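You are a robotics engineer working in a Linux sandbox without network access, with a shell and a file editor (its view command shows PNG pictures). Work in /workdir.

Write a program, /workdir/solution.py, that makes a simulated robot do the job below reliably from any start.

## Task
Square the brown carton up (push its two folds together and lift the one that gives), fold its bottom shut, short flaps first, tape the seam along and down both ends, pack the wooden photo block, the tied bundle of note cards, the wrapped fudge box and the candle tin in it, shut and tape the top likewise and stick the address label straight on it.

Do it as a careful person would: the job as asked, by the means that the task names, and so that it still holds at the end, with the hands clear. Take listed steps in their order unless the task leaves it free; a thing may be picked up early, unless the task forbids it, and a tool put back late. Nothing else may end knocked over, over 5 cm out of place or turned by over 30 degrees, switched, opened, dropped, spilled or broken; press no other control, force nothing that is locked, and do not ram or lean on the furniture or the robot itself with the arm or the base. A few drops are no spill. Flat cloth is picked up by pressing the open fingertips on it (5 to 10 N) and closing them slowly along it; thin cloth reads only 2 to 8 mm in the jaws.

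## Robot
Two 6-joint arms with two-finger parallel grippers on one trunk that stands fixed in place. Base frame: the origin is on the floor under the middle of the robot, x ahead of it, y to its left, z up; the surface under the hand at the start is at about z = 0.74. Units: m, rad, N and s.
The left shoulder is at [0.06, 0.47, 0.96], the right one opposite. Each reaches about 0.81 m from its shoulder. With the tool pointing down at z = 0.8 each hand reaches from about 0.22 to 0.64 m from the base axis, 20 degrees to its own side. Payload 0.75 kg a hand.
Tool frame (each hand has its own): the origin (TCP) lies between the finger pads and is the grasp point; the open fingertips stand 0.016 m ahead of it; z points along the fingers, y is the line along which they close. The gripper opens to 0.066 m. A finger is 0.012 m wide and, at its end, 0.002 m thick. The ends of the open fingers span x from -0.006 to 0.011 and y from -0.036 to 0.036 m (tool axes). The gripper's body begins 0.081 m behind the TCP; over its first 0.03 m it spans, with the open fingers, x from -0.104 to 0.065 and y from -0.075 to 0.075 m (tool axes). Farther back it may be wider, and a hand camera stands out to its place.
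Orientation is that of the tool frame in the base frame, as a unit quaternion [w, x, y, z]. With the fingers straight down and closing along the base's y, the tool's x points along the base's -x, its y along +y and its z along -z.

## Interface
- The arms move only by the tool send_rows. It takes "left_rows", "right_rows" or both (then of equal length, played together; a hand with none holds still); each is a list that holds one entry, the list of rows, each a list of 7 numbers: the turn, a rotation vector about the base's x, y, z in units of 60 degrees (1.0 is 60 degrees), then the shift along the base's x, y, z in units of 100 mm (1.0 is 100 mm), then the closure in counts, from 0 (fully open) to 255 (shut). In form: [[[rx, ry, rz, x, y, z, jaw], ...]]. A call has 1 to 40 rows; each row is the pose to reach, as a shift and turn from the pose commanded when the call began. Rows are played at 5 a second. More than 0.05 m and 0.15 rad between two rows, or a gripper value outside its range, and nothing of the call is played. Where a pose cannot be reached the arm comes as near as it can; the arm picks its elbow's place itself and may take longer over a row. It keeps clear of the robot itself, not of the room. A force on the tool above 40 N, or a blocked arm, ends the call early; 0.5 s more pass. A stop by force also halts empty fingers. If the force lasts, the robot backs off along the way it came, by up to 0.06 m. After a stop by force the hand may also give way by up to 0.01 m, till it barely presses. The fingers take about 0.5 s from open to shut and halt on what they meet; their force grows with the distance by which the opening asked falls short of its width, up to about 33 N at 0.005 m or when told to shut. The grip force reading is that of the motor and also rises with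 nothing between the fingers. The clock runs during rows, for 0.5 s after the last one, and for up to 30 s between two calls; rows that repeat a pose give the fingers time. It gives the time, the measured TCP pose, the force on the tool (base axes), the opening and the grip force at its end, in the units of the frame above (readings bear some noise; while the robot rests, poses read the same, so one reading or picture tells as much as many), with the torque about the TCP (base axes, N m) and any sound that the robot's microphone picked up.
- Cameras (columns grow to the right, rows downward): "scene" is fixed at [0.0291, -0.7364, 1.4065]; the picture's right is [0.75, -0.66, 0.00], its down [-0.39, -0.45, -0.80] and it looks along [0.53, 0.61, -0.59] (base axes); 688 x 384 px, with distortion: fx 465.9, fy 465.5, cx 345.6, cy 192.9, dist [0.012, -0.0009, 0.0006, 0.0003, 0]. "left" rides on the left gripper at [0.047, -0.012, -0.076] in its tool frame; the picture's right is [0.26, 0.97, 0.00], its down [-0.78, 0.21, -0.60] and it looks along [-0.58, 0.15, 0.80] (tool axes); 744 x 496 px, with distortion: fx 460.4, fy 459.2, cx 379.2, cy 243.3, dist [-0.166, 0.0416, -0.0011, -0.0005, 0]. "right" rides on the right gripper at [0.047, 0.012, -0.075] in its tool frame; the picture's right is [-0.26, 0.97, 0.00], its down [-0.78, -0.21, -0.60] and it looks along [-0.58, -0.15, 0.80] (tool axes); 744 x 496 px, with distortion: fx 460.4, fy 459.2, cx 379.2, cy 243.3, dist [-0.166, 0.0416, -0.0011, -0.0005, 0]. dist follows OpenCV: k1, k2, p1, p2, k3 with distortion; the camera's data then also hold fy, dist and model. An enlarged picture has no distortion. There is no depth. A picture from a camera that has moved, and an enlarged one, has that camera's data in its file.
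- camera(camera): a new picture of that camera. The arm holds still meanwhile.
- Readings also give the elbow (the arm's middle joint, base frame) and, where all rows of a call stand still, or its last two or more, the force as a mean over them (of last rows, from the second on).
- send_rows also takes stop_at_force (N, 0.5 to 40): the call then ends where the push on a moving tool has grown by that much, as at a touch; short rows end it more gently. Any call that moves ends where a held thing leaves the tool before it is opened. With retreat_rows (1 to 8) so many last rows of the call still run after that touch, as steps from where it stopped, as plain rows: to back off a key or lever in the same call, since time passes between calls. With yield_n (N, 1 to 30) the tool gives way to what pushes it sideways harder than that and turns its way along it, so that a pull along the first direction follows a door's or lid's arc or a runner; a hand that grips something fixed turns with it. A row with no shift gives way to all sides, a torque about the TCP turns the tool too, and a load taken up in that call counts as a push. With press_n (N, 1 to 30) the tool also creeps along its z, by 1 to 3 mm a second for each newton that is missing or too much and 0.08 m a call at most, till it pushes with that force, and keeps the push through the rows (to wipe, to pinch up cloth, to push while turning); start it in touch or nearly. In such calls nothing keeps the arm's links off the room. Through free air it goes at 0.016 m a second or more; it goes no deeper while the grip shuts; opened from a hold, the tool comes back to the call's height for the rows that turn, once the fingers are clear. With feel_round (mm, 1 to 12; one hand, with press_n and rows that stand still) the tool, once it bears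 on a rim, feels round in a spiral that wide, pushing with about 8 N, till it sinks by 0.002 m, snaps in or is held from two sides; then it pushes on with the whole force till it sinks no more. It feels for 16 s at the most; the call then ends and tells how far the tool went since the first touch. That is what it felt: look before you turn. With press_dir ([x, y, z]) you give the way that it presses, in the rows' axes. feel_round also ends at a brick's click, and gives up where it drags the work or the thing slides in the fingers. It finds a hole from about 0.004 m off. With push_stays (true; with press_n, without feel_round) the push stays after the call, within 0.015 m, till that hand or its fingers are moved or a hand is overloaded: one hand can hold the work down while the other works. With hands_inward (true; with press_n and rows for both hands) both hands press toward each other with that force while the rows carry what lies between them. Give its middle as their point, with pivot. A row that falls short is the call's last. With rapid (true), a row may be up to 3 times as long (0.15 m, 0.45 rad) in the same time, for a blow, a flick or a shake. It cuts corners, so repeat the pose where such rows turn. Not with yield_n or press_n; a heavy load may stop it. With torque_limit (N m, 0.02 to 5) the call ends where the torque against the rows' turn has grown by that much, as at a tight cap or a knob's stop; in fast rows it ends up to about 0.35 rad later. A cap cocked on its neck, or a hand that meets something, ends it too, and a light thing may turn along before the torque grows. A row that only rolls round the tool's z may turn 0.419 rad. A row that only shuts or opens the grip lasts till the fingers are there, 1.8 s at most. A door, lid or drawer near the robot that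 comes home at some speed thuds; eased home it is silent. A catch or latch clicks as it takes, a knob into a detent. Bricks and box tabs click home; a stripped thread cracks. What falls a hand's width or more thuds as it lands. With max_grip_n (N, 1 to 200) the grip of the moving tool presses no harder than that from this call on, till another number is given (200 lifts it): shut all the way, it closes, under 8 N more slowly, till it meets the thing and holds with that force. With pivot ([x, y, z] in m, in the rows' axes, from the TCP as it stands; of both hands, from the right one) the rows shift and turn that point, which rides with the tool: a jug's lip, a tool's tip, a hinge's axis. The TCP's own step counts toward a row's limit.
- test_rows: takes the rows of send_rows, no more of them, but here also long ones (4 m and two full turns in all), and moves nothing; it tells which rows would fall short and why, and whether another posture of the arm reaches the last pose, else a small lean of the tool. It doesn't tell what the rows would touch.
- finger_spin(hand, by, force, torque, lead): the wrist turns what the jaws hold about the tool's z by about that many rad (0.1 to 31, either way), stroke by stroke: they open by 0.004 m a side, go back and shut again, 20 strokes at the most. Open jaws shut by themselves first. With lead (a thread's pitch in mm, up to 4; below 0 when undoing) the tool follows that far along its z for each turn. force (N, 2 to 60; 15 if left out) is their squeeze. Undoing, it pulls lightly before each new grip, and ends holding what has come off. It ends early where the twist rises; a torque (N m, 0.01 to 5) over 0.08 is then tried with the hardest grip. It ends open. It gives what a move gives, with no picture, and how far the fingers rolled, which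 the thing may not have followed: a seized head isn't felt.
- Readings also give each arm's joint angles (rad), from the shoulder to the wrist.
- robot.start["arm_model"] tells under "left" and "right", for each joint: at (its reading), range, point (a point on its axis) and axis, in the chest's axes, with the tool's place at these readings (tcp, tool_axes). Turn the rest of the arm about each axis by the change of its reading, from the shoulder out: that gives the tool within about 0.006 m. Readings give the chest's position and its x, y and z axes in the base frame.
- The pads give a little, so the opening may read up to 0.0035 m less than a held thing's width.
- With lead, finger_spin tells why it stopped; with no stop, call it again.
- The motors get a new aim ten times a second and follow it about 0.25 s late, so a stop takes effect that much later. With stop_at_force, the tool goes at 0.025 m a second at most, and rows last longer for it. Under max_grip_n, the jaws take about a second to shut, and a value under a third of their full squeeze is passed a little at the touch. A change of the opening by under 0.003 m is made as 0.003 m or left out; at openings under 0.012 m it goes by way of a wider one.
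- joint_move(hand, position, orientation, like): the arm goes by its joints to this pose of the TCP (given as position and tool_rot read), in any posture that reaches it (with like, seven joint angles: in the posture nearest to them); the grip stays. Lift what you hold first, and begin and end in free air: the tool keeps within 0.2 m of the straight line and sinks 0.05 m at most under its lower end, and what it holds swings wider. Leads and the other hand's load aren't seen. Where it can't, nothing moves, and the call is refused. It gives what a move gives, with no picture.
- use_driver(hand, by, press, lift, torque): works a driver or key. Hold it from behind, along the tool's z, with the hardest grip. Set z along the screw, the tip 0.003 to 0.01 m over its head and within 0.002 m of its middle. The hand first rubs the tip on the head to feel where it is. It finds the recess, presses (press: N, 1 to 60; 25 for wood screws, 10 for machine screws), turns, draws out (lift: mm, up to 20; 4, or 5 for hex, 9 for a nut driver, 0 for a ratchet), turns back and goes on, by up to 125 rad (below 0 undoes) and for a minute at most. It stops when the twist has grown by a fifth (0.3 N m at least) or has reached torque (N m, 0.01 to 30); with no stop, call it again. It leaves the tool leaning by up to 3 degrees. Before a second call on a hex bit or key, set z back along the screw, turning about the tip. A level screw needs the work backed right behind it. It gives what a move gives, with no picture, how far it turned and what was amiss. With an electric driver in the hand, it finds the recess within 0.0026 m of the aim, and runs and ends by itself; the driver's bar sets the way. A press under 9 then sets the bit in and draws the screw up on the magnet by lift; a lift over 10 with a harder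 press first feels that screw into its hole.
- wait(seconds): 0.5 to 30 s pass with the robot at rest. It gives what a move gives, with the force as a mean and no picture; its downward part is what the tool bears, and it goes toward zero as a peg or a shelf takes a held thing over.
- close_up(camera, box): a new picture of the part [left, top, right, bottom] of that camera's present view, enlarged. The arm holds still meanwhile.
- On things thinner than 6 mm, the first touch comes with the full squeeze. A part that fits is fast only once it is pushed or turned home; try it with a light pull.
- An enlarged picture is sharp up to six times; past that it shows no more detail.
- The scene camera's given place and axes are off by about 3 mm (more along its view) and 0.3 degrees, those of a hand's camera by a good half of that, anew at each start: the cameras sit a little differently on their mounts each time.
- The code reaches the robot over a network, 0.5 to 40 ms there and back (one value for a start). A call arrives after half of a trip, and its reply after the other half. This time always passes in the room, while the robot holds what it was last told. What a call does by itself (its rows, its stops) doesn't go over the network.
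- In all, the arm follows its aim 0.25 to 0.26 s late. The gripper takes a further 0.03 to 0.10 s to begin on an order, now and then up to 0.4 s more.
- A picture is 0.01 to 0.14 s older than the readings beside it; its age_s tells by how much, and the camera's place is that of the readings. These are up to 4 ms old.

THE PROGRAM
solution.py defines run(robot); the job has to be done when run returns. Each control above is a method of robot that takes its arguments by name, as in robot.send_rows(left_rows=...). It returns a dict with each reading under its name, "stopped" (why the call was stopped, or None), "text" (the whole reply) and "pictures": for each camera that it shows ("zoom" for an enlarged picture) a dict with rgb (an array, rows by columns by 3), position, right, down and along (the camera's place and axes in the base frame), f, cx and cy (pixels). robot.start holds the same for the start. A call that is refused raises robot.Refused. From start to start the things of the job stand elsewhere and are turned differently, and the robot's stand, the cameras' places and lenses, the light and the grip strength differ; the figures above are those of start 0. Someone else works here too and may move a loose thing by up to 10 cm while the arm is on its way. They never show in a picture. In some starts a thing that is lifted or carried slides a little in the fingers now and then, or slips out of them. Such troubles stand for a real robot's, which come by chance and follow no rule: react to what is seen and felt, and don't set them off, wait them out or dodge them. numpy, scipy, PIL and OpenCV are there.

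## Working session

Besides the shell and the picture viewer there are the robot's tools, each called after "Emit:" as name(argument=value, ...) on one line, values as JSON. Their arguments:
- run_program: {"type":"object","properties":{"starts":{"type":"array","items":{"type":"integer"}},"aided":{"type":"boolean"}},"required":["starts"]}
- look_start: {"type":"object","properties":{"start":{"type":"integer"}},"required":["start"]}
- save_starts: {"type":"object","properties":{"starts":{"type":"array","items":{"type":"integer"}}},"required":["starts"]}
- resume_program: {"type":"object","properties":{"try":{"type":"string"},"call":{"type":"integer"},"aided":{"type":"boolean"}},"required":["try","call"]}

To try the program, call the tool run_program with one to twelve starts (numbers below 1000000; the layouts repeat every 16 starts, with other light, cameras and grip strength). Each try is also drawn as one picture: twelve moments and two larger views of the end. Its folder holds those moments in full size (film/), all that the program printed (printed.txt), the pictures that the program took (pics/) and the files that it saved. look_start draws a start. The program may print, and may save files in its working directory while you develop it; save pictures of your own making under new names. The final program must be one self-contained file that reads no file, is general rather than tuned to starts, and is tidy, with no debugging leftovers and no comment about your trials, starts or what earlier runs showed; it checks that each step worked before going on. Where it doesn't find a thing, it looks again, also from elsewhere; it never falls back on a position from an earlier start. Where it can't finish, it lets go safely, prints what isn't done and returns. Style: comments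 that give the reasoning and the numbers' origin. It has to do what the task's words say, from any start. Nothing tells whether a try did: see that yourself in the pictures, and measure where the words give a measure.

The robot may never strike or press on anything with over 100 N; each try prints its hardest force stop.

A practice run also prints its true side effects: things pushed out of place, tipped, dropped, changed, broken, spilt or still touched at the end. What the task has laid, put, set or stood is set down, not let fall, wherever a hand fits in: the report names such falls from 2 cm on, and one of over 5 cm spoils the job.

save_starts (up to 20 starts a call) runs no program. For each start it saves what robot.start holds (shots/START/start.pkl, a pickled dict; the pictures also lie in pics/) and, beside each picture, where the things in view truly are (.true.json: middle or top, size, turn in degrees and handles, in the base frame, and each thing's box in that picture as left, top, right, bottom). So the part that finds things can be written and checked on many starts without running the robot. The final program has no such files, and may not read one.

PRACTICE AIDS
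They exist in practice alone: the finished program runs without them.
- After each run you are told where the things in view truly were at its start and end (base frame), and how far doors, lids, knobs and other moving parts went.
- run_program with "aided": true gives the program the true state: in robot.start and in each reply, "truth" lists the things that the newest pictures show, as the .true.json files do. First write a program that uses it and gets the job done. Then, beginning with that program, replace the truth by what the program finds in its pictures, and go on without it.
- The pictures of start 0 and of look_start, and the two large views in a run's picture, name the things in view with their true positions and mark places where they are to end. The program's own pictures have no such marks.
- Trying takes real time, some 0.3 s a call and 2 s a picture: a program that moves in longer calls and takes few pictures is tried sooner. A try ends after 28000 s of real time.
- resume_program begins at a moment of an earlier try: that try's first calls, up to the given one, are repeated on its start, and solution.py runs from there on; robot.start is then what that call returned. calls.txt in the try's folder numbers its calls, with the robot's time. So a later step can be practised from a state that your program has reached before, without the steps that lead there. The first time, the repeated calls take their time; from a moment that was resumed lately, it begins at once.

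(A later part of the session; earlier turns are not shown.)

Emit:
run_program(starts=[34,35,36,37,38,39,40,43,44,45,46,47], aided=true)

```text
start 34: the program ran to its end; ended at 468 s after 201 calls; force stops 0; side effects: none; picture: runs/090_start34/film.png
truly, at the start (base frame, m): brown carton middle [0.482, -0.1, 0.742], turned -77.0 degrees; wooden photo block middle [0.345, 0.038, 0.752], turned -90.0 degrees; brown carton inside top [0.441, -0.109, 0.813], turned -77.0 degrees; tied bundle of note cards middle [0.474, 0.099, 0.75], turned -127.0 degrees; wrapped fudge box middle [0.369, 0.159, 0.757], turned -38.0 degrees; candle tin middle [0.493, 0.222, 0.757], turned 71.0 degrees; address label middle [0.643, 0.127, 0.815], turned -69.0 degrees; brown carton left bottom flap middle [0.397, -0.089, 0.748], turned to 0.0 degrees (shut 90.0, open 0.0); brown carton front bottom flap middle [0.4, -0.119, 0.742], turned to 0.0 degrees (shut 90.0, open 0.0); brown carton back bottom flap middle [0.432, -0.255, 0.751], turned to 0.0 degrees (shut 90.0, open 0.0); brown carton left wall middle [0.475, -0.07, 0.748], turned to 2.0 degrees (shut 90.0, open 0.0); brown carton right bottom flap middle [0.443, -0.283, 0.744], turned to -0.0 degrees (shut 90.0, open 0.0); brown carton back wall middle [0.514, -0.236, 0.751], turned to 178.0 degrees (shut 90.0, open 0.0); brown carton right wall middle [0.521, -0.265, 0.744], turned to 2.0 degrees (shut 90.0, open 0.0); label feeder middle [0.667, 0.136, 0.777], turned -69.0 degrees; brown carton left top flap middle [0.553, -0.052, 0.748], turned to 0.0 degrees (shut 90.0, open 0.0)
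truly, at the end (base frame, m): brown carton middle [0.422, 0.079, 0.859], turned -118.0 degrees; wooden photo block middle [0.331, 0.215, 0.752], turned -1.0 degrees; tied bundle of note cards middle [0.407, 0.263, 0.75], turned -90.0 degrees; wrapped fudge box middle [0.583, 0.26, 0.757], turned 0.0 degrees; candle tin middle [0.493, 0.222, 0.757], turned 71.0 degrees; address label middle [0.643, 0.127, 0.815], turned -69.0 degrees; brown carton front bottom flap middle [0.422, 0.079, 0.943], turned to 0.1 degrees (shut 90.0, open 0.0); brown carton right bottom flap middle [0.385, -0.079, 0.939], turned to 0.0 degrees (shut 90.0, open 0.0); brown carton left bottom flap middle [0.482, 0.098, 0.939], turned to 0.5 degrees (shut 90.0, open 0.0); brown carton back bottom flap middle [0.445, -0.06, 0.943], turned to 1.3 degrees (shut 90.0, open 0.0); brown carton left wall middle [0.482, 0.098, 0.859], turned to 36.3 degrees (shut 90.0, open 0.0); brown carton right wall middle [0.385, -0.079, 0.859], turned to 36.3 degrees (shut 90.0, open 0.0); brown carton back wall middle [0.446, -0.061, 0.859], turned to 143.7 degrees (shut 90.0, open 0.0); brown carton front top flap middle [0.422, 0.079, 0.775], turned to 0.3 degrees (shut 90.0, open 0.0); brown carton left top flap middle [0.482, 0.098, 0.779], turned to 0.0 degrees (shut 90.0, open 0.0); brown carton right top flap middle [0.385, -0.079, 0.779], turned to -0.0 degrees (shut 90.0, open 0.0)
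truly, parts that move: brown carton left bottom flap turns from 90 (shut) to 0 (open) degrees: 0 at the start, 0 to 0.6 on the way, 0.5 at the end; brown carton front bottom flap turns from 90 (shut) to 0 (open) degrees: 0 at the start, 0 to 0.1 on the way, 0.1 at the end; brown carton back bottom flap turns from 90 (shut) to 0 (open) degrees: 0 at the start, 0 to 1.3 on the way, 1.3 at the end; brown carton left wall turns from 90 (shut) to 0 (open) degrees: 2 at the start, 2 to 62.4 on the way, 36.3 at the end; brown carton right bottom flap turns from 90 (shut) to 0 (open) degrees: -0 at the start, -0 to -0 on the way, 0 at the end; brown carton back wall turns from 90 (shut) to 0 (open) degrees: 178 at the start, 117.6 to 178 on the way, 143.7 at the end; brown carton right wall turns from 90 (shut) to 0 (open) degrees: 2 at the start, 2 to 62.4 on the way, 36.3 at the end; brown carton left top flap turns from 90 (shut) to 0 (open) degrees: 0 at the start, 0 to 0 on the way, 0 at the end

start 35: the program ran to its end; ended at 597 s after 432 calls; force stops 0; side effects: none; picture: runs/090_start35/film.png
truly, at the start (base frame, m): wooden photo block middle [0.36, -0.028, 0.752], turned -15.0 degrees; brown carton inside top [0.288, -0.248, 0.813], turned -85.0 degrees; tied bundle of note cards middle [0.475, -0.039, 0.75], turned -48.0 degrees; wrapped fudge box middle [0.324, 0.067, 0.757], turned 96.0 degrees; candle tin middle [0.424, 0.082, 0.757], turned 16.0 degrees; address label middle [0.578, -0.054, 0.815], turned -99.0 degrees; brown carton back wall middle [0.342, -0.384, 0.751], turned to 178.0 degrees (shut 90.0, open 0.0); brown carton back bottom flap middle [0.258, -0.391, 0.751], turned to 0.0 degrees (shut 90.0, open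 0.0); brown carton left wall middle [0.327, -0.214, 0.748], turned to 2.0 degrees (shut 90.0, open 0.0); brown carton right wall middle [0.344, -0.414, 0.744], turned to 2.0 degrees (shut 90.0, open 0.0); brown carton back top flap middle [0.425, -0.377, 0.751], turned to 0.0 degrees (shut 90.0, open 0.0); brown carton front bottom flap middle [0.246, -0.251, 0.742], turned to 0.0 degrees (shut 90.0, open 0.0); brown carton left bottom flap middle [0.248, -0.221, 0.748], turned to 0.0 degrees (shut 90.0, open 0.0); brown carton right bottom flap middle [0.265, -0.421, 0.744], turned to -0.0 degrees (shut 90.0, open 0.0); brown carton front top flap middle [0.413, -0.237, 0.742], turned to 0.0 degrees (shut 90.0, open 0.0); brown carton left top flap middle [0.407, -0.208, 0.748], turned to 0.0 degrees (shut 90.0, open 0.0)
truly, at the end (base frame, m): brown carton middle [0.33, -0.244, 0.742], turned -85.0 degrees; wooden photo block middle [0.466, 0.108, 0.752], turned 89.0 degrees; brown carton inside top [0.288, -0.248, 0.813], turned -85.0 degrees; tied bundle of note cards middle [0.487, 0.043, 0.75], turned 0.0 degrees; wrapped fudge box middle [0.547, 0.121, 0.757], turned -90.0 degrees; candle tin middle [0.281, 0.119, 0.757], turned 61.0 degrees; address label middle [0.578, -0.054, 0.815], turned -99.0 degrees; brown carton back bottom flap middle [0.258, -0.391, 0.751], turned to 0.0 degrees (shut 90.0, open 0.0); brown carton front bottom flap middle [0.246, -0.251, 0.742], turned to 0.0 degrees (shut 90.0, open 0.0); brown carton left bottom flap middle [0.248, -0.221, 0.748], turned to 0.0 degrees (shut 90.0, open 0.0); brown carton back wall middle [0.342, -0.384, 0.751], turned to 178.0 degrees (shut 90.0, open 0.0); brown carton right bottom flap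 middle [0.265, -0.421, 0.744], turned to -0.0 degrees (shut 90.0, open 0.0); brown carton left wall middle [0.327, -0.214, 0.748], turned to 2.0 degrees (shut 90.0, open 0.0); brown carton right wall middle [0.344, -0.414, 0.744], turned to 2.0 degrees (shut 90.0, open 0.0); brown carton back top flap middle [0.425, -0.377, 0.751], turned to 0.0 degrees (shut 90.0, open 0.0); brown carton front top flap middle [0.413, -0.237, 0.742], turned to 0.0 degrees (shut 90.0, open 0.0)
truly, parts that move: brown carton back wall turns from 90 (shut) to 0 (open) degrees: 178 at the start, 178 to 178 on the way, 178 at the end; brown carton back bottom flap turns from 90 (shut) to 0 (open) degrees: 0 at the start, 0 to 0 on the way, 0 at the end; brown carton left wall turns from 90 (shut) to 0 (open) degrees: 2 at the start, 2 to 2 on the way, 2 at the end; brown carton right wall turns from 90 (shut) to 0 (open) degrees: 2 at the start, 2 to 2 on the way, 2 at the end; brown carton back top flap turns from 90 (shut) to 0 (open) degrees: 0 at the start, 0 to 0 on the way, 0 at the end; brown carton front bottom flap turns from 90 (shut) to 0 (open) degrees: 0 at the start, 0 to 0 on the way, 0 at the end; brown carton left bottom flap turns from 90 (shut) to 0 (open) degrees: 0 at the start, 0 to 0 on the way, 0 at the end; brown carton right bottom flap turns from 90 (shut) to 0 (open) degrees: -0 at the start, -0 to -0 on the way, -0 at the end

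start 36: the program ran to its end; ended at 2277 s after 959 calls; force stops 0; side effects: none; picture: runs/090_start36/film.png
truly, at the start (base frame, m): brown carton middle [0.428, -0.221, 0.742], turned -71.0 degrees; wooden photo block middle [0.412, 0.171, 0.752], turned -85.0 degrees; brown carton inside top [0.388, -0.234, 0.813], turned -71.0 degrees; tied bundle of note cards middle [0.368, -0.044, 0.75], turned 19.0 degrees; wrapped fudge box middle [0.339, 0.067, 0.757], turned -98.0 degrees; candle tin middle [0.306, 0.181, 0.757], turned 35.0 degrees; address label middle [0.572, 0.096, 0.815], turned -78.0 degrees; brown carton left bottom flap middle [0.342, -0.218, 0.748], turned to 0.0 degrees (shut 90.0, open 0.0); brown carton front bottom flap middle [0.348, -0.247, 0.742], turned to 0.0 degrees (shut 90.0, open 0.0); brown carton left wall middle [0.418, -0.192, 0.748], turned to 2.0 degrees (shut 90.0, open 0.0); brown carton back bottom flap middle [0.393, -0.38, 0.751], turned to 0.0 degrees (shut 90.0, open 0.0); brown carton back wall middle [0.472, -0.353, 0.751], turned to 178.0 degrees (shut 90.0, open 0.0); brown carton left top flap middle [0.494, -0.167, 0.748], turned to 0.0 degrees (shut 90.0, open 0.0); brown carton front top flap middle [0.507, -0.194, 0.742], turned to 0.0 degrees (shut 90.0, open 0.0); brown carton right bottom flap middle [0.406, -0.407, 0.744], turned to -0.0 degrees (shut 90.0, open 0.0); brown carton right wall middle [0.482, -0.382, 0.744], turned to 2.0 degrees (shut 90.0, open 0.0)
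truly, at the end (base frame, m): brown carton middle [0.407, -0.212, 0.79], turned -91.0 degrees; address label middle [0.332, -0.21, 0.84], turned 178.0 degrees; brown carton right top flap middle [0.334, -0.277, 0.834], turned to 90.0 degrees (shut 90.0, open 0.0); brown carton right wall middle [0.333, -0.313, 0.79], turned to 89.7 degrees (shut 90.0, open 0.0); red tape gun middle [0.525, -0.624, 0.769], turned 4.0 degrees; brown carton back top flap middle [0.299, -0.21, 0.838], turned to 90.2 degrees (shut 90.0, open 0.0); cardboard base middle [0.374, -0.861, 0.745], turned 76.0 degrees
truly, parts that move: brown carton left bottom flap turns from 90 (shut) to 0 (open) degrees: 0 at the start, 0 to 148.6 on the way, 89.7 at the end; brown carton front bottom flap turns from 90 (shut) to 0 (open) degrees: 0 at the start, 0 to 90.3 on the way, 90 at the end; brown carton left wall turns from 90 (shut) to 0 (open) degrees: 2 at the start, 2 to 132.7 on the way, 89.7 at the end; brown carton back bottom flap turns from 90 (shut) to 0 (open) degrees: 0 at the start, 0 to 90.3 on the way, 90 at the end; brown carton back wall turns from 90 (shut) to 0 (open) degrees: 178 at the start, 47.3 to 178 on the way, 90.3 at the end; brown carton left top flap turns from 90 (shut) to 0 (open) degrees: 0 at the start, 0 to 148.5 on the way, 90 at the end; brown carton front top flap turns from 90 (shut) to 0 (open) degrees: 0 at the start, -105.2 to 90.4 on the way, 90.3 at the end; brown carton right bottom flap turns from 90 (shut) to 0 (open) degrees: -0 at the start, -0.4 to 148.7 on the way, 89.7 at the end

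start 37: the program ran to its end; ended at 1105 s after 427 calls; force stops 0; side effects: parcel gun is still touched; picture: runs/090_start37/film.png
truly, at the start (base frame, m): brown carton middle [0.439, -0.12, 0.742], turned -111.0 degrees; wooden photo block middle [0.341, 0.11, 0.752], turned -27.0 degrees; brown carton inside top [0.4, -0.105, 0.813], turned -111.0 degrees; tied bundle of note cards middle [0.469, 0.076, 0.75], turned -93.0 degrees; wrapped fudge box middle [0.357, 0.246, 0.757], turned -118.0 degrees; candle tin middle [0.545, 0.282, 0.757], turned 92.0 degrees; address label middle [0.57, 0.135, 0.815], turned -103.0 degrees; brown carton front bottom flap middle [0.361, -0.09, 0.742], turned to 0.0 degrees (shut 90.0, open 0.0); brown carton left bottom flap middle [0.375, -0.063, 0.748], turned to 0.0 degrees (shut 90.0, open 0.0); brown carton back bottom flap middle [0.31, -0.22, 0.751], turned to 0.0 degrees (shut 90.0, open 0.0); brown carton left wall middle [0.45, -0.092, 0.748], turned to 2.0 degrees (shut 90.0, open 0.0); brown carton back wall middle [0.388, -0.25, 0.751], turned to 178.0 degrees (shut 90.0, open 0.0); brown carton left top flap middle [0.524, -0.121, 0.748], turned to 0.0 degrees (shut 90.0, open 0.0); brown carton front top flap middle [0.517, -0.151, 0.742], turned to 0.0 degrees (shut 90.0, open 0.0); brown carton back top flap middle [0.466, -0.281, 0.751], turned to 0.0 degrees (shut 90.0, open 0.0); label feeder middle [0.595, 0.129, 0.777], turned -103.0 degrees
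truly, at the end (base frame, m): brown carton middle [0.322, -0.137, 0.859], turned -48.0 degrees; wooden photo block middle [0.424, 0.314, 0.752], turned 91.0 degrees; brown carton inside top [0.375, -0.089, 0.901], turned -48.0 degrees; tied bundle of note cards middle [0.291, 0.313, 0.75], turned 91.0 degrees; wrapped fudge box middle [0.357, 0.246, 0.757], turned -118.0 degrees; candle tin middle [0.545, 0.282, 0.757], turned 92.0 degrees; address label middle [0.57, 0.135, 0.815], turned -103.0 degrees; red tape gun middle [0.533, -0.283, 0.998], turned 45.0 degrees; brown carton left bottom flap middle [0.331, -0.042, 0.904], turned to 88.4 degrees (shut 90.0, open 0.0); brown carton front bottom flap middle [0.343, -0.118, 0.929], turned to 53.2 degrees (shut 90.0, open 0.0); brown carton back bottom flap middle [0.41, -0.063, 0.929], turned to 53.2 degrees (shut 90.0, open 0.0); brown carton left wall middle [0.308, -0.015, 0.859], turned to 88.3 degrees (shut 90.0, open 0.0); brown carton right bottom flap middle [0.421, -0.139, 0.904], turned to 88.2 degrees (shut 90.0, open 0.0); brown carton back wall middle [0.431, -0.044, 0.859], turned to 91.7 degrees (shut 90.0, open 0.0); brown carton right wall middle [0.445, -0.166, 0.859], turned to 88.3 degrees (shut 90.0, open 0.0); brown carton left top flap middle [0.308, -0.015, 0.779], turned to 0.0 degrees (shut 90.0, open 0.0)
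truly, parts that move: brown carton front bottom flap turns from 90 (shut) to 0 (open) degrees: 0 at the start, 0 to 90.3 on the way, 53.2 at the end; brown carton left bottom flap turns from 90 (shut) to 0 (open) degrees: 0 at the start, 0 to 148.5 on the way, 88.4 at the end; brown carton back bottom flap turns from 90 (shut) to 0 (open) degrees: 0 at the start, 0 to 90.3 on the way, 53.2 at the end; brown carton left wall turns from 90 (shut) to 0 (open) degrees: 2 at the start, 2 to 131.5 on the way, 88.3 at the end; brown carton back wall turns from 90 (shut) to 0 (open) degrees: 178 at the start, 48.5 to 178 on the way, 91.7 at the end; brown carton left top flap turns from 90 (shut) to 0 (open) degrees: 0 at the start, 0 to 0 on the way, 0 at the end; brown carton front top flap turns from 90 (shut) to 0 (open) degrees: 0 at the start, -1.7 to 1.6 on the way, 1.4 at the end; brown carton back top flap turns from 90 (shut) to 0 (open) degrees: 0 at the start, -0.3 to 2.4 on the way, 0.1 at the end

start 38: the program ran to its end; ended at 1950 s after 854 calls; force stops 0; side effects: none; picture: runs/090_start38/film.png
truly, at the start (base frame, m): brown carton middle [0.457, -0.231, 0.742], turned -92.0 degrees; wooden photo block middle [0.394, -0.049, 0.752], turned -76.0 degrees; brown carton inside top [0.415, -0.23, 0.813], turned -92.0 degrees; tied bundle of note cards middle [0.498, -0.07, 0.75], turned 76.0 degrees; wrapped fudge box middle [0.428, 0.193, 0.757], turned -26.0 degrees; candle tin middle [0.486, 0.056, 0.757], turned 142.0 degrees; address label middle [0.628, 0.062, 0.815], turned -85.0 degrees; brown carton left bottom flap middle [0.378, -0.198, 0.748], turned to 0.0 degrees (shut 90.0, open 0.0); brown carton front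 bottom flap middle [0.373, -0.228, 0.742], turned to 0.0 degrees (shut 90.0, open 0.0); brown carton left wall middle [0.458, -0.201, 0.748], turned to 2.0 degrees (shut 90.0, open 0.0); brown carton back bottom flap middle [0.368, -0.368, 0.751], turned to 0.0 degrees (shut 90.0, open 0.0); brown carton back wall middle [0.451, -0.371, 0.751], turned to 178.0 degrees (shut 90.0, open 0.0); brown carton left top flap middle [0.538, -0.204, 0.748], turned to 0.0 degrees (shut 90.0, open 0.0); brown carton front top flap middle [0.541, -0.235, 0.742], turned to 0.0 degrees (shut 90.0, open 0.0); brown carton back top flap middle [0.535, -0.374, 0.751], turned to 0.0 degrees (shut 90.0, open 0.0); label feeder middle [0.654, 0.064, 0.777], turned -85.0 degrees
truly, at the end (base frame, m): brown carton middle [0.453, -0.219, 0.79], turned -92.0 degrees; brown carton inside top [0.381, -0.216, 0.748], turned -92.0 degrees; tied bundle of note cards middle [0.384, -0.284, 0.757], turned -91.0 degrees; address label middle [0.381, -0.215, 0.84], turned 178.0 degrees; brown carton right top flap middle [0.378, -0.284, 0.834], turned to 90.0 degrees (shut 90.0, open 0.0); brown carton right wall middle [0.377, -0.32, 0.79], turned to 88.7 degrees (shut 90.0, open 0.0); red tape gun middle [0.535, -0.61, 0.769], turned 0.0 degrees; brown carton back top flap middle [0.345, -0.218, 0.838], turned to 90.2 degrees (shut 90.0, open 0.0)
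truly, parts that move: brown carton left bottom flap turns from 90 (shut) to 0 (open) degrees: 0 at the start, 0 to 149.1 on the way, 89.7 at the end; brown carton front bottom flap turns from 90 (shut) to 0 (open) degrees: 0 at the start, 0 to 90.3 on the way, 90 at the end; brown carton left wall turns from 90 (shut) to 0 (open) degrees: 2 at the start, 2 to 130.1 on the way, 88.7 at the end; brown carton back bottom flap turns from 90 (shut) to 0 (open) degrees: 0 at the start, 0 to 90.3 on the way, 90 at the end; brown carton back wall turns from 90 (shut) to 0 (open) degrees: 178 at the start, 49.9 to 178 on the way, 91.3 at the end; brown carton left top flap turns from 90 (shut) to 0 (open) degrees: 0 at the start, 0 to 148.2 on the way, 90 at the end; brown carton front top flap turns from 90 (shut) to 0 (open) degrees: 0 at the start, -106.4 to 90.3 on the way, 90.3 at the end; brown carton back top flap turns from 90 (shut) to 0 (open) degrees: 0 at the start, -104.6 to 90.4 on the way, 90.2 at the end

start 39: the program ran to its end; ended at 2127 s after 904 calls; force stops 0; side effects: none; picture: runs/090_start39/film.png
truly, at the start (base frame, m): wooden photo block middle [0.324, 0.089, 0.752], turned -87.0 degrees; brown carton inside top [0.345, -0.073, 0.813], turned -82.0 degrees; tied bundle of note cards middle [0.449, 0.167, 0.75], turned -148.0 degrees; wrapped fudge box middle [0.354, 0.162, 0.757], turned -88.0 degrees; candle tin middle [0.413, 0.276, 0.757], turned 54.0 degrees; address label middle [0.611, 0.119, 0.815], turned -84.0 degrees; brown carton back wall middle [0.407, -0.205, 0.751], turned to 178.0 degrees (shut 90.0, open 0.0); brown carton back bottom flap middle [0.324, -0.217, 0.751], turned to 0.0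 degrees (shut 90.0, open 0.0); brown carton right wall middle [0.411, -0.235, 0.744], turned to 2.0 degrees (shut 90.0, open 0.0); brown carton back top flap middle [0.49, -0.193, 0.751], turned to 0.0 degrees (shut 90.0, open 0.0); brown carton left wall middle [0.382, -0.037, 0.748], turned to 2.0 degrees (shut 90.0, open 0.0); brown carton right bottom flap middle [0.332, -0.246, 0.744], turned to -0.0 degrees (shut 90.0, open 0.0); brown carton front bottom flap middle [0.303, -0.079, 0.742], turned to 0.0 degrees (shut 90.0, open 0.0); brown carton right top flap middle [0.49, -0.223, 0.744], turned to -0.0 degrees (shut 90.0, open 0.0); brown carton left bottom flap middle [0.303, -0.048, 0.748], turned to 0.0 degrees (shut 90.0, open 0.0); brown carton front top flap middle [0.469, -0.054, 0.742], turned to 0.0 degrees (shut 90.0, open 0.0)
truly, at the end (base frame, m): address label middle [0.611, 0.119, 0.815], turned -84.0 degrees; red tape gun middle [0.516, -0.472, 0.769], turned 88.0 degrees; brown carton right wall middle [0.436, -0.164, 0.79], turned to 89.0 degrees (shut 90.0, open 0.0); brown carton right top flap middle [0.412, -0.137, 0.834], turned to 90.0 degrees (shut 90.0, open 0.0); cardboard base middle [0.429, -0.746, 0.745], turned 86.0 degrees; brown carton back top flap middle [0.343, -0.112, 0.838], turned to 90.2 degrees (shut 90.0, open 0.0); brown carton back wall middle [0.316, -0.135, 0.79], turned to 91.0 degrees (shut 90.0, open 0.0); brown carton front top flap middle [0.396, -0.063, 0.838], turned to 90.3 degrees (shut 90.0, open 0.0); carton leaflet middle [0.724, -0.17, 0.873], turned -91.0 degrees; brown carton left top flap middle [0.326, -0.037, 0.834], turned to 90.0 degrees (shut 90.0, open 0.0)
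truly, parts that move: brown carton back wall turns from 90 (shut) to 0 (open) degrees: 178 at the start, 48.6 to 178 on the way, 91 at the end; brown carton back bottom flap turns from 90 (shut) to 0 (open) degrees: 0 at the start, 0 to 90.4 on the way, 90 at the end; brown carton right wall turns from 90 (shut) to 0 (open) degrees: 2 at the start, 2 to 93.9 on the way, 89 at the end; brown carton back top flap turns from 90 (shut) to 0 (open) degrees: 0 at the start, -105.4 to 90.3 on the way, 90.2 at the end; brown carton left wall turns from 90 (shut) to 0 (open) degrees: 2 at the start, 2 to 131.4 on the way, 88.9 at the end; brown carton right bottom flap turns from 90 (shut) to 0 (open) degrees: -0 at the start, -0.3 to 148.3 on the way, 89.7 at the end; brown carton front bottom flap turns from 90 (shut) to 0 (open) degrees: 0 at the start, 0 to 90.3 on the way, 90 at the end; brown carton right top flap turns from 90 (shut) to 0 (open) degrees: -0 at the start, -0.6 to 148.3 on the way, 90 at the end

start 40: the program ran to its end; ended at 1802 s after 771 calls; force stops 0; side effects: none; picture: runs/090_start40/film.png
truly, at the start (base frame, m): brown carton middle [0.483, -0.134, 0.742], turned -104.0 degrees; wooden photo block middle [0.383, 0.124, 0.752], turned -81.0 degrees; brown carton inside top [0.442, -0.123, 0.813], turned -104.0 degrees; tied bundle of note cards middle [0.551, 0.058, 0.75], turned 112.0 degrees; wrapped fudge box middle [0.33, -0.027, 0.757], turned -20.0 degrees; candle tin middle [0.491, 0.154, 0.757], turned -80.0 degrees; address label middle [0.604, 0.18, 0.815], turned -96.0 degrees; brown carton back bottom flap middle [0.367, -0.248, 0.751], turned to 0.0 degrees (shut 90.0, open 0.0); brown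 carton front bottom flap middle [0.402, -0.113, 0.742], turned to 0.0 degrees (shut 90.0, open 0.0); brown carton left bottom flap middle [0.413, -0.085, 0.748], turned to 0.0 degrees (shut 90.0, open 0.0); brown carton right bottom flap middle [0.363, -0.279, 0.744], turned to -0.0 degrees (shut 90.0, open 0.0); brown carton back wall middle [0.448, -0.269, 0.751], turned to 178.0 degrees (shut 90.0, open 0.0); brown carton left wall middle [0.491, -0.105, 0.748], turned to 2.0 degrees (shut 90.0, open 0.0); brown carton right wall middle [0.441, -0.299, 0.744], turned to 2.0 degrees (shut 90.0, open 0.0); brown carton back top flap middle [0.529, -0.29, 0.751], turned to 0.0 degrees (shut 90.0, open 0.0); brown carton front top flap middle [0.564, -0.155, 0.742], turned to 0.0 degrees (shut 90.0, open 0.0)
truly, at the end (base frame, m): tied bundle of note cards middle [0.437, -0.117, 0.757], turned -48.0 degrees; address label middle [0.384, -0.069, 0.84], turned -140.0 degrees; cardboard base middle [0.443, -0.804, 0.745], turned 88.0 degrees; red tape gun middle [0.552, -0.56, 0.769], turned 11.0 degrees
truly, parts that move: brown carton back bottom flap turns from 90 (shut) to 0 (open) degrees: 0 at the start, 0 to 90.3 on the way, 90 at the end; brown carton front bottom flap turns from 90 (shut) to 0 (open) degrees: 0 at the start, 0 to 90.4 on the way, 90 at the end; brown carton left bottom flap turns from 90 (shut) to 0 (open) degrees: 0 at the start, 0 to 148.5 on the way, 89.7 at the end; brown carton right bottom flap turns from 90 (shut) to 0 (open) degrees: -0 at the start, -0.4 to 148.6 on the way, 89.7 at the end; brown carton back wall turns from 90 (shut) to 0 (open) degrees: 178 at the start, 48.8 to 178 on the way, 91.7 at the end; brown carton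 left wall turns from 90 (shut) to 0 (open) degrees: 2 at the start, 2 to 131.2 on the way, 88.3 at the end; brown carton right wall turns from 90 (shut) to 0 (open) degrees: 2 at the start, 2 to 131.2 on the way, 88.3 at the end; brown carton back top flap turns from 90 (shut) to 0 (open) degrees: 0 at the start, -104.2 to 90.4 on the way, 90.1 at the end

start 43: the program ran to its end; ended at 1869 s after 801 calls; force stops 0; side effects: none; picture: runs/090_start43/film.png
truly, at the start (base frame, m): brown carton middle [0.48, -0.063, 0.742], turned -69.0 degrees; wooden photo block middle [0.357, 0.183, 0.752], turned -88.0 degrees; brown carton inside top [0.441, -0.078, 0.813], turned -69.0 degrees; tied bundle of note cards middle [0.498, 0.123, 0.75], turned -100.0 degrees; wrapped fudge box middle [0.344, 0.267, 0.757], turned 54.0 degrees; candle tin middle [0.491, 0.306, 0.757], turned -110.0 degrees; address label middle [0.602, 0.214, 0.815], turned -98.0 degrees; brown carton left bottom flap middle [0.395, -0.064, 0.748], turned to 0.0 degrees (shut 90.0, open 0.0); brown carton front bottom flap middle [0.402, -0.093, 0.742], turned to 0.0 degrees (shut 90.0, open 0.0); brown carton left wall middle [0.469, -0.035, 0.748], turned to 2.0 degrees (shut 90.0, open 0.0); brown carton back bottom flap middle [0.452, -0.224, 0.751], turned to 0.0 degrees (shut 90.0, open 0.0); brown carton left top flap middle [0.544, -0.007, 0.748], turned to 0.0 degrees (shut 90.0, open 0.0); brown carton back wall middle [0.53, -0.194, 0.751], turned to 178.0 degrees (shut 90.0, open 0.0); brown carton front top flap middle [0.559, -0.033, 0.742], turned to 0.0 degrees (shut 90.0, open 0.0); brown carton back top flap middle [0.608, -0.164, 0.751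], turned to 0.0 degrees (shut 90.0, open 0.0); label feeder middle [0.628, 0.211, 0.777], turned -98.0 degrees
truly, at the end (base frame, m): tied bundle of note cards middle [0.433, -0.099, 0.757], turned -49.0 degrees; address label middle [0.398, -0.047, 0.84], turned -139.0 degrees; red tape gun middle [0.497, -0.39, 0.769], turned 15.0 degrees; brown carton left wall middle [0.329, 0.026, 0.79], turned to 89.3 degrees (shut 90.0, open 0.0)
truly, parts that move: brown carton left bottom flap turns from 90 (shut) to 0 (open) degrees: 0 at the start, -0.4 to 148.7 on the way, 89.7 at the end; brown carton front bottom flap turns from 90 (shut) to 0 (open) degrees: 0 at the start, 0 to 90.4 on the way, 90 at the end; brown carton left wall turns from 90 (shut) to 0 (open) degrees: 2 at the start, 2 to 130.1 on the way, 89.3 at the end; brown carton back bottom flap turns from 90 (shut) to 0 (open) degrees: 0 at the start, 0 to 90.3 on the way, 90 at the end; brown carton left top flap turns from 90 (shut) to 0 (open) degrees: 0 at the start, -0.6 to 148.3 on the way, 90 at the end; brown carton back wall turns from 90 (shut) to 0 (open) degrees: 178 at the start, 49.9 to 178 on the way, 90.7 at the end; brown carton front top flap turns from 90 (shut) to 0 (open) degrees: 0 at the start, -106.4 to 90.4 on the way, 90.3 at the end; brown carton back top flap turns from 90 (shut) to 0 (open) degrees: 0 at the start, -105.3 to 90.4 on the way, 90.2 at the end

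start 44: the program ran to its end; ended at 337 s after 165 calls; force stops 0; side effects: none; picture: runs/090_start44/film.png
truly, at the start (base frame, m): brown carton middle [0.434, -0.226, 0.742], turned -107.0 degrees; wooden photo block middle [0.323, 0.01, 0.752], turned -93.0 degrees; brown carton inside top [0.394, -0.214, 0.813], turned -107.0 degrees; tied bundle of note cards middle [0.292, -0.101, 0.75], turned 173.0 degrees; wrapped fudge box middle [0.458, -0.004, 0.757], turned -145.0 degrees; candle tin middle [0.374, 0.105, 0.757], turned -63.0 degrees; address label middle [0.592, 0.036, 0.815], turned -67.0 degrees; brown carton back wall middle [0.394, -0.36, 0.751], turned to 178.0 degrees (shut 90.0, open 0.0); brown carton right wall middle [0.385, -0.389, 0.744], turned to 2.0 degrees (shut 90.0, open 0.0); brown carton back bottom flap middle [0.314, -0.336, 0.751], turned to 0.0 degrees (shut 90.0, open 0.0); brown carton right bottom flap middle [0.309, -0.366, 0.744], turned to -0.0 degrees (shut 90.0, open 0.0); brown carton back top flap middle [0.474, -0.384, 0.751], turned to 0.0 degrees (shut 90.0, open 0.0); brown carton right top flap middle [0.462, -0.411, 0.744], turned to -0.0 degrees (shut 90.0, open 0.0); brown carton front bottom flap middle [0.354, -0.202, 0.742], turned to 0.0 degrees (shut 90.0, open 0.0); brown carton left wall middle [0.443, -0.197, 0.748], turned to 2.0 degrees (shut 90.0, open 0.0); brown carton front top flap middle [0.514, -0.25, 0.742], turned to 0.0 degrees (shut 90.0, open 0.0)
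truly, at the end (base frame, m): brown carton middle [0.434, -0.226, 0.742], turned -107.0 degrees; wooden photo block middle [0.512, 0.213, 0.752], turned 90.0 degrees; tied bundle of note cards middle [0.292, -0.101, 0.75], turned 173.0 degrees; wrapped fudge box middle [0.434, 0.03, 0.757], turned -132.0 degrees; candle tin middle [0.404, 0.218, 0.757], turned -63.0 degrees; address label middle [0.592, 0.036, 0.815], turned -67.0 degrees; label feeder middle [0.616, 0.047, 0.777], turned -67.0 degrees; brown carton left bottom flap middle [0.366, -0.174, 0.748], turned to 0.0 degrees (shut 90.0, open 0.0); brown carton left wall middle [0.443, -0.197, 0.748], turned to 2.0 degrees (shut 90.0, open 0.0); brown carton front bottom flap middle [0.354, -0.202, 0.742], turned to 0.0 degrees (shut 90.0, open 0.0); brown carton left top flap middle [0.519, -0.22, 0.748], turned to 0.0 degrees (shut 90.0, open 0.0); brown carton front top flap middle [0.514, -0.25, 0.742], turned to 0.0 degrees (shut 90.0, open 0.0); brown carton right bottom flap middle [0.309, -0.366, 0.744], turned to -0.0 degrees (shut 90.0, open 0.0); brown carton right wall middle [0.385, -0.389, 0.744], turned to 2.0 degrees (shut 90.0, open 0.0); red tape gun middle [0.495, -0.603, 0.769], turned 5.0 degrees; brown carton back bottom flap middle [0.314, -0.336, 0.751], turned to 0.0 degrees (shut 90.0, open 0.0)
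truly, parts that move: brown carton back wall turns from 90 (shut) to 0 (open) degrees: 178 at the start, 178 to 178 on the way, 178 at the end; brown carton right wall turns from 90 (shut) to 0 (open) degrees: 2 at the start, 2 to 2 on the way, 2 at the end; brown carton back bottom flap turns from 90 (shut) to 0 (open) degrees: 0 at the start, 0 to 0 on the way, 0 at the end; brown carton right bottom flap turns from 90 (shut) to 0 (open) degrees: -0 at the start, -0 to -0 on the way, -0 at the end; brown carton back top flap turns from 90 (shut) to 0 (open) degrees: 0 at the start, 0 to 0 on the way, 0 at the end; brown carton right top flap turns from 90 (shut) to 0 (open) degrees: -0 at the start, -0 to -0 on the way, -0 at the end; brown carton front bottom flap turns from 90 (shut) to 0 (open) degrees: 0 at the start, 0 to 0 on the way, 0 at the end; brown carton left wall turns from 90 (shut) to 0 (open) degrees: 2 at the start, 2 to 2 on the way, 2 at the end

start 45: the program ran to its end; ended at 1978 s after 847 calls; force stops 0; side effects: none; picture: runs/090_start45/film.png
truly, at the start (base frame, m): brown carton middle [0.378, -0.13, 0.742], turned -62.0 degrees; wooden photo block middle [0.374, 0.085, 0.752], turned -7.0 degrees; brown carton inside top [0.341, -0.15, 0.813], turned -62.0 degrees; tied bundle of note cards middle [0.479, 0.071, 0.75], turned 118.0 degrees; wrapped fudge box middle [0.353, 0.208, 0.757], turned 23.0 degrees; candle tin middle [0.479, 0.173, 0.757], turned 14.0 degrees; address label middle [0.578, 0.067, 0.815], turned -92.0 degrees; brown carton left bottom flap middle [0.293, -0.141, 0.748], turned to 0.0 degrees (shut 90.0, open 0.0); brown carton front bottom flap middle [0.304, -0.17, 0.742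], turned to 0.0 degrees (shut 90.0, open 0.0); brown carton left wall middle [0.364, -0.104, 0.748], turned to 2.0 degrees (shut 90.0, open 0.0); brown carton back bottom flap middle [0.369, -0.293, 0.751], turned to 0.0 degrees (shut 90.0, open 0.0); brown carton left top flap middle [0.435, -0.066, 0.748], turned to 0.0 degrees (shut 90.0, open 0.0); brown carton back wall middle [0.443, -0.254, 0.751], turned to 178.0 degrees (shut 90.0, open 0.0); brown carton front top flap middle [0.452, -0.091, 0.742], turned to 0.0 degrees (shut 90.0, open 0.0); brown carton right bottom flap middle [0.387, -0.318, 0.744], turned to -0.0 degrees (shut 90.0, open 0.0); brown carton back top flap middle [0.517, -0.215, 0.751], turned to 0.0 degrees (shut 90.0, open 0.0)
truly, at the end (base frame, m): brown carton middle [0.398, -0.172, 0.79], turned -87.0 degrees; tied bundle of note cards middle [0.33, -0.25, 0.757], turned 93.0 degrees; address label middle [0.327, -0.173, 0.84], turned -177.0 degrees; red tape gun middle [0.469, -0.491, 0.769], turned 9.0 degrees; brown carton right top flap middle [0.329, -0.243, 0.834], turned to 90.0 degrees (shut 90.0, open 0.0); brown carton right wall middle [0.331, -0.279, 0.79], turned to 88.8 degrees (shut 90.0, open 0.0); cardboard base middle [0.377, -0.875, 0.745], turned 84.0 degrees
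truly, parts that move: brown carton left bottom flap turns from 90 (shut) to 0 (open) degrees: 0 at the start, 0 to 148.1 on the way, 89.7 at the end; brown carton front bottom flap turns from 90 (shut) to 0 (open) degrees: 0 at the start, 0 to 90.4 on the way, 90 at the end; brown carton left wall turns from 90 (shut) to 0 (open) degrees: 2 at the start, 2 to 132.6 on the way, 88.8 at the end; brown carton back bottom flap turns from 90 (shut) to 0 (open) degrees: 0 at the start, 0 to 90.3 on the way, 90 at the end; brown carton left top flap turns from 90 (shut) to 0 (open) degrees: 0 at the start, 0 to 147.9 on the way, 90 at the end; brown carton back wall turns from 90 (shut) to 0 (open) degrees: 178 at the start, 47.4 to 178 on the way, 91.2 at the end; brown carton front top flap turns from 90 (shut) to 0 (open) degrees: 0 at the start, -106.7 to 90.4 on the way, 90.3 at the end; brown carton right bottom flap turns from 90 (shut) to 0 (open) degrees: -0 at the start, -0.6 to 148.8 on the way, 89.7 at the end

start 46: the program ran to its end; ended at 266 s after 137 calls; force stops 0; side effects: none; picture: runs/090_start46/film.png
truly, at the start (base frame, m): brown carton middle [0.456, -0.062, 0.742], turned -79.0 degrees; wooden photo block middle [0.321, 0.079, 0.752], turned 146.0 degrees; brown carton inside top [0.415, -0.07, 0.813], turned -79.0 degrees; tied bundle of note cards middle [0.445, 0.092, 0.75], turned -95.0 degrees; wrapped fudge box middle [0.304, 0.262, 0.757], turned 26.0 degrees; candle tin middle [0.409, 0.22, 0.757], turned -83.0 degrees; address label middle [0.572, 0.182, 0.815], turned -53.0 degrees; brown carton left bottom flap middle [0.372, -0.047, 0.748], turned to 0.0 degrees (shut 90.0, open 0.0); brown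 carton front bottom flap middle [0.374, -0.078, 0.742], turned to 0.0 degrees (shut 90.0, open 0.0); brown carton back bottom flap middle [0.4, -0.215, 0.751], turned to 0.0 degrees (shut 90.0, open 0.0); brown carton left wall middle [0.451, -0.033, 0.748], turned to 2.0 degrees (shut 90.0, open 0.0); brown carton back wall middle [0.482, -0.2, 0.751], turned to 178.0 degrees (shut 90.0, open 0.0); brown carton left top flap middle [0.529, -0.018, 0.748], turned to 0.0 degrees (shut 90.0, open 0.0); brown carton front top flap middle [0.539, -0.047, 0.742], turned to 0.0 degrees (shut 90.0, open 0.0); label feeder middle [0.593, 0.198, 0.777], turned -53.0 degrees; brown carton back top flap middle [0.565, -0.184, 0.751], turned to 0.0 degrees (shut 90.0, open 0.0)
truly, at the end (base frame, m): brown carton middle [0.456, -0.062, 0.742], turned -79.0 degrees; wooden photo block middle [0.321, 0.079, 0.752], turned 146.0 degrees; brown carton inside top [0.415, -0.07, 0.813], turned -79.0 degrees; tied bundle of note cards middle [0.445, 0.093, 0.75], turned -95.0 degrees; wrapped fudge box middle [0.304, 0.262, 0.757], turned 26.0 degrees; candle tin middle [0.556, 0.314, 0.757], turned -38.0 degrees; address label middle [0.572, 0.182, 0.815], turned -53.0 degrees; brown carton left wall middle [0.451, -0.033, 0.748], turned to 2.0 degrees (shut 90.0, open 0.0); brown carton left top flap middle [0.529, -0.018, 0.748], turned to 0.0 degrees (shut 90.0, open 0.0); brown carton left bottom flap middle [0.372, -0.047, 0.748], turned to 0.0 degrees (shut 90.0, open 0.0); brown carton front top flap middle [0.539, -0.047, 0.742], turned to 0.0 degrees (shut 90.0, open 0.0); label feeder middle [0.593, 0.198, 0.777], turned -53.0 degrees; brown carton front bottom flap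 middle [0.374, -0.078, 0.742], turned to 0.0 degrees (shut 90.0, open 0.0); brown carton back wall middle [0.482, -0.2, 0.751], turned to 178.0 degrees (shut 90.0, open 0.0); brown carton back top flap middle [0.565, -0.184, 0.751], turned to 0.0 degrees (shut 90.0, open 0.0); brown carton back bottom flap middle [0.4, -0.215, 0.751], turned to 0.0 degrees (shut 90.0, open 0.0)
truly, parts that move: brown carton left bottom flap turns from 90 (shut) to 0 (open) degrees: 0 at the start, 0 to 0 on the way, 0 at the end; brown carton front bottom flap turns from 90 (shut) to 0 (open) degrees: 0 at the start, 0 to 0 on the way, 0 at the end; brown carton back bottom flap turns from 90 (shut) to 0 (open) degrees: 0 at the start, 0 to 0 on the way, 0 at the end; brown carton left wall turns from 90 (shut) to 0 (open) degrees: 2 at the start, 2 to 2 on the way, 2 at the end; brown carton back wall turns from 90 (shut) to 0 (open) degrees: 178 at the start, 178 to 178 on the way, 178 at the end; brown carton left top flap turns from 90 (shut) to 0 (open) degrees: 0 at the start, 0 to 0 on the way, 0 at the end; brown carton front top flap turns from 90 (shut) to 0 (open) degrees: 0 at the start, 0 to 0 on the way, 0 at the end; brown carton back top flap turns from 90 (shut) to 0 (open) degrees: 0 at the start, 0 to 0 on the way, 0 at the end

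start 47: the program ran to its end; ended at 952 s after 375 calls; force stops 0; side effects: none; picture: runs/090_start47/film.png
truly, at the start (base frame, m): brown carton middle [0.412, -0.117, 0.742], turned -108.0 degrees; wooden photo block middle [0.334, 0.068, 0.752], turned -99.0 degrees; brown carton inside top [0.372, -0.103, 0.813], turned -108.0 degrees; tied bundle of note cards middle [0.471, 0.064, 0.75], turned -57.0 degrees; wrapped fudge box middle [0.403, 0.172, 0.757], turned 76.0 degrees; candle tin middle [0.489, 0.232, 0.757], turned 77.0 degrees; address label middle [0.593, 0.147, 0.815], turned -115.0 degrees; brown carton back wall middle [0.368, -0.249, 0.751], turned to 178.0 degrees (shut 90.0, open 0.0); brown carton back bottom flap middle [0.288, -0.223, 0.751], turned to 0.0 degrees (shut 90.0, open 0.0); brown carton left wall middle [0.421, -0.088, 0.748], turned to 2.0 degrees (shut 90.0, open 0.0); brown carton back top flap middle [0.448, -0.276, 0.751], turned to 0.0 degrees (shut 90.0, open 0.0); brown carton front bottom flap middle [0.332, -0.09, 0.742], turned to 0.0 degrees (shut 90.0, open 0.0); brown carton left bottom flap middle [0.345, -0.063, 0.748], turned to 0.0 degrees (shut 90.0, open 0.0); brown carton front top flap middle [0.491, -0.143, 0.742], turned to 0.0 degrees (shut 90.0, open 0.0); brown carton left top flap middle [0.497, -0.113, 0.748], turned to 0.0 degrees (shut 90.0, open 0.0); label feeder middle [0.616, 0.136, 0.777], turned -115.0 degrees
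truly, at the end (base frame, m): brown carton middle [0.367, -0.08, 0.885], turned -86.0 degrees; wooden photo block middle [0.439, 0.313, 0.752], turned -90.0 degrees; tied bundle of note cards middle [0.308, 0.314, 0.75], turned 90.0 degrees; wrapped fudge box middle [0.521, 0.313, 0.757], turned 90.0 degrees; candle tin middle [0.489, 0.232, 0.757], turned 77.0 degrees; address label middle [0.593, 0.147, 0.815], turned -115.0 degrees; brown carton front top flap middle [0.284, -0.086, 0.885], turned to 0.6 degrees (shut 90.0, open 0.0); brown carton left top flap middle [0.28, 0.015, 0.813], turned to 1.5 degrees (shut 90.0, open 0.0); brown carton left wall middle [0.36, 0.021, 0.813], turned to 89.8 degrees (shut 90.0, open 0.0); brown carton front bottom flap middle [0.415, -0.077, 0.85], turned to 90.2 degrees (shut 90.0, open 0.0); brown carton right top flap middle [0.295, -0.187, 0.814], turned to 1.5 degrees (shut 90.0, open 0.0); brown carton right wall middle [0.375, -0.182, 0.813], turned to 89.8 degrees (shut 90.0, open 0.0); brown carton back top flap middle [0.284, -0.086, 0.743], turned to 1.3 degrees (shut 90.0, open 0.0); brown carton back wall middle [0.367, -0.08, 0.742], turned to 90.2 degrees (shut 90.0, open 0.0); label feeder middle [0.616, 0.136, 0.777], turned -115.0 degrees
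truly, parts that move: brown carton back wall turns from 90 (shut) to 0 (open) degrees: 178 at the start, 49.4 to 178 on the way, 90.2 at the end; brown carton back bottom flap turns from 90 (shut) to 0 (open) degrees: 0 at the start, 0 to 90.3 on the way, 90.2 at the end; brown carton left wall turns from 90 (shut) to 0 (open) degrees: 2 at the start, 2 to 130.6 on the way, 89.8 at the end; brown carton back top flap turns from 90 (shut) to 0 (open) degrees: 0 at the start, -1.6 to 3.1 on the way, 1.3 at the end; brown carton front bottom flap turns from 90 (shut) to 0 (open) degrees: 0 at the start, 0 to 90.3 on the way, 90.2 at the end; brown carton left bottom flap turns from 90 (shut) to 0 (open) degrees: 0 at the start, 0 to 148.7 on the way, 89.9 at the end; brown carton front top flap turns from 90 (shut) to 0 (open) degrees: 0 at the start, -2.3 to 1 on the way, 0.6 at the end; brown carton left top flap turns from 90 (shut) to 0 (open) degrees: 0 at the start, 0 to 2.8 on the way, 1.5 at the end
```

```bash
cd /workdir; grep -E "RETRY|FAILED|END|REFUSED|NOT box|gun roller" runs/090_start*/out.txt | sed 's/runs.090_start//; s/.out.txt//' | cut -c1-230 | awk -F: '{c[$1]++; if (c[$1]<=12) print}'
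```

```text
34:[183]   NOT box [ 0.472 -0.087] [-88.  99.   3.   3.  -8.   0.] sup 0.37 err [ -9.7 -82.1] 26.2 | lw=37 @find<see_box<open_carton
34:[185]   NOT box [ 0.473 -0.092] [-87.  96.  -0.   4.  -8.   2.] sup 0.34 err [ -9.5 -86.9] 26.6 | lw=37 @find<see_box<open_carton
34:[187]   NOT box [ 0.472 -0.092] [-88.  96.   0.   3.  -4.   4.] sup 0.34 err [ -9.6 -87. ] 26.1 | lw=37 @find<see_box<open_carton
34:[187] RETRY: the box can't be made out
34:[201] RETRY: the flat carton keeps moving
34:[201] FAILED NoRoom('there is no room or reach for moving the flat carton') ['square_up:1882', 'attempt:1444', 'open_carton:1831', 'attempt:1444', 'drag_flat:1771', 'plan_shove:1664', 'choose:1247']
35:[143] RETRY: the note cards comes down on something
35:[178] RETRY: the flat carton keeps moving
35:[182] RETRY: the flat carton keeps moving
35:[186] RETRY: the flat carton keeps moving
35:[190] RETRY: the flat carton keeps moving
35:[194] RETRY: the flat carton keeps moving
35:[198] RETRY: the flat carton keeps moving
35:[202] RETRY: the flat carton keeps moving
35:[204] RETRY: the flat carton keeps moving
35:[206] RETRY: the flat carton keeps moving
35:[210] RETRY: the flat carton keeps moving
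35:[214] RETRY: the flat carton keeps moving
36:[140] RETRY: the flat carton keeps moving
36:[255]   gun roller off [ 1.9 -2.4 -8.6] w=0.0218
36:[309] RETRY: the tape isn't on the far end
36:[331]   gun roller off [ 3.6 -4.  -2.6] w=0.0218
36:[391] RETRY: the tape isn't on the far end
36:[415]   gun roller off [ 0.4 -3.2 -3.7] w=0.0218
36:[830]   gun roller off [ 1.3 -2.9 -2.3] w=0.0218
36:END
37:[242]   gun roller off [ 1.7 -3.1 -8.9] w=0.0218
37:[253] RETRY: the tape doesn't take on the box's end
37:[286]   gun roller off [ 3.1 -3.  -8.5] w=0.0218
37:[297] RETRY: the tape doesn't take on the box's end
37:[330]   gun roller off [ 4.2 -1.1 -7.6] w=0.0218
37:[341] RETRY: the tape doesn't take on the box's end
37:[374]   gun roller off [  6.6  -2.9 -21.2] w=0.0218
37:[385] RETRY: the tape doesn't take on the box's end
37:[416]   gun roller off [  1.9  -0.9 -10.2] w=0.0218
37:[427] FAILED Failed("the tape doesn't take on the box's end") ['tape_seam:2338', 'attempt:1444', 'tape_once:2332', 'lay_tape:2278']
38:[163] RETRY: the flat carton keeps moving
38:[278]   gun roller off [ 2.8 -3.7 -7.3] w=0.0218
38:[729]   gun roller off [ 1.6 -4.3 -3.4] w=0.0218
38:END
39:[254]   gun roller off [ 2.2 -6.  -3.6] w=0.0217
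39:[326] RETRY: the tape isn't on the far end
39:[350]   gun roller off [ 1.  -6.  -4.1] w=0.0217
39:[420] RETRY: the tape isn't on the far end
39:[444]   gun roller off [-1.5 -6.5 -0.6] w=0.0217
39:[743] RETRY: the candle tin keeps moving
39:[867]   gun roller off [-1.4 -5.7 -1.9] w=0.0217
39:[904] RETRY: a move ended early: stopped in row 23 (right hand): the held thing left the tool; the commanded pose is now the measured one
39:[904] FAILED NoRoom('the tape gun has fallen') ['tape_seam:2338', 'attempt:1443', 'recover:2675', 'recover:1458']
40:[236]   gun roller off [-2.  -3.8 -3.4] w=0.0218
40:[663]   gun roller off [-1.3 -4.9 -3.7] w=0.0218
40:END
43:[179]   NOT box [ 0.436 -0.078] [-112.   91.   -2.   -2.   -1.   -0.] sup 0.39 err [11.4 -4. ] -7.1 | lw=89 @find<see_box<open_carton
43:[284]   gun roller off [-1.2 -8.   0.3] w=0.0219
43:[378]   NOT box [ 0.395 -0.043] [-91.  92.  -2.  -2.   2.  -1.] sup 0.57 err [2.3 4.1] 0.3 | bb=90 fb=90 lb=90 lw=89 rb=90 @find<see_box<turn_over
43:[694]   gun roller off [ 2.  -6.4  5.1] w=0.0216
43:END
44:[136] RETRY: a move ended early: stopped in row 7 (left hand): the held thing left the tool; the commanded pose is now the measured one
44:[147] RETRY: the fingers miss the fudge box
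44:[156] RETRY: the fingers miss the fudge box
44:[165] FAILED Failed('the fingers miss the fudge box') ['clear_table:1632', 'attempt:1444', 'move_aside:1625', 'move_ware:1592', 'pick_up:1556']
45:[143] RETRY: the flat carton keeps moving
45:[260]   gun roller off [-0.2 -7.6 -4.9] w=0.0216
45:[544] RETRY: the fingers miss the fudge box
45:[554] RETRY: the fudge box keeps moving
45:[721]   gun roller off [-2.8 -7.2 -3.8] w=0.0216
45:END
46:[105] RETRY: a move ended early: stopped in row 3 (left hand): the held thing left the tool; the commanded pose is now the measured one
46:[119] RETRY: the fingers miss the note cards
46:[128] RETRY: the fingers miss the note cards
46:[137] FAILED Failed('the fingers miss the note cards') ['clear_table:1632', 'attempt:1444', 'move_aside:1625', 'move_ware:1592', 'pick_up:1556']
47:[277]   gun roller off [ 1.5 -4.9 -1.5] w=0.0219
47:[371]   NOT box [ 0.343 -0.084] [-86.  92.  -6.   0. -28.  11.] sup 0.35 err [-113.4   -7.2] 1.9 | bb=90 fb=90 lb=90 lw=90 rb=90 @find<see_box<turn_over
47:[373]   NOT box [ 0.321 -0.083] [-86.  89.  -5.   5. -10.  -6.] sup 0.34 err [-134.9   -6.4] 2.1 | bb=90 fb=90 lb=90 lw=90 rb=90 @find<see_box<turn_over
47:[375]   NOT box [ 0.32 -0.07] [-86.  88.   6.  -6. -12.  -6.] sup 0.32 err [-136.2    6.7] 1.9 | bb=90 fb=90 lb=90 lw=90 rb=90 @find<see_box<turn_over
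47:[375] FAILED Failed("the box can't be made out") ['turn_over:2092', 'see_box:1403']
```

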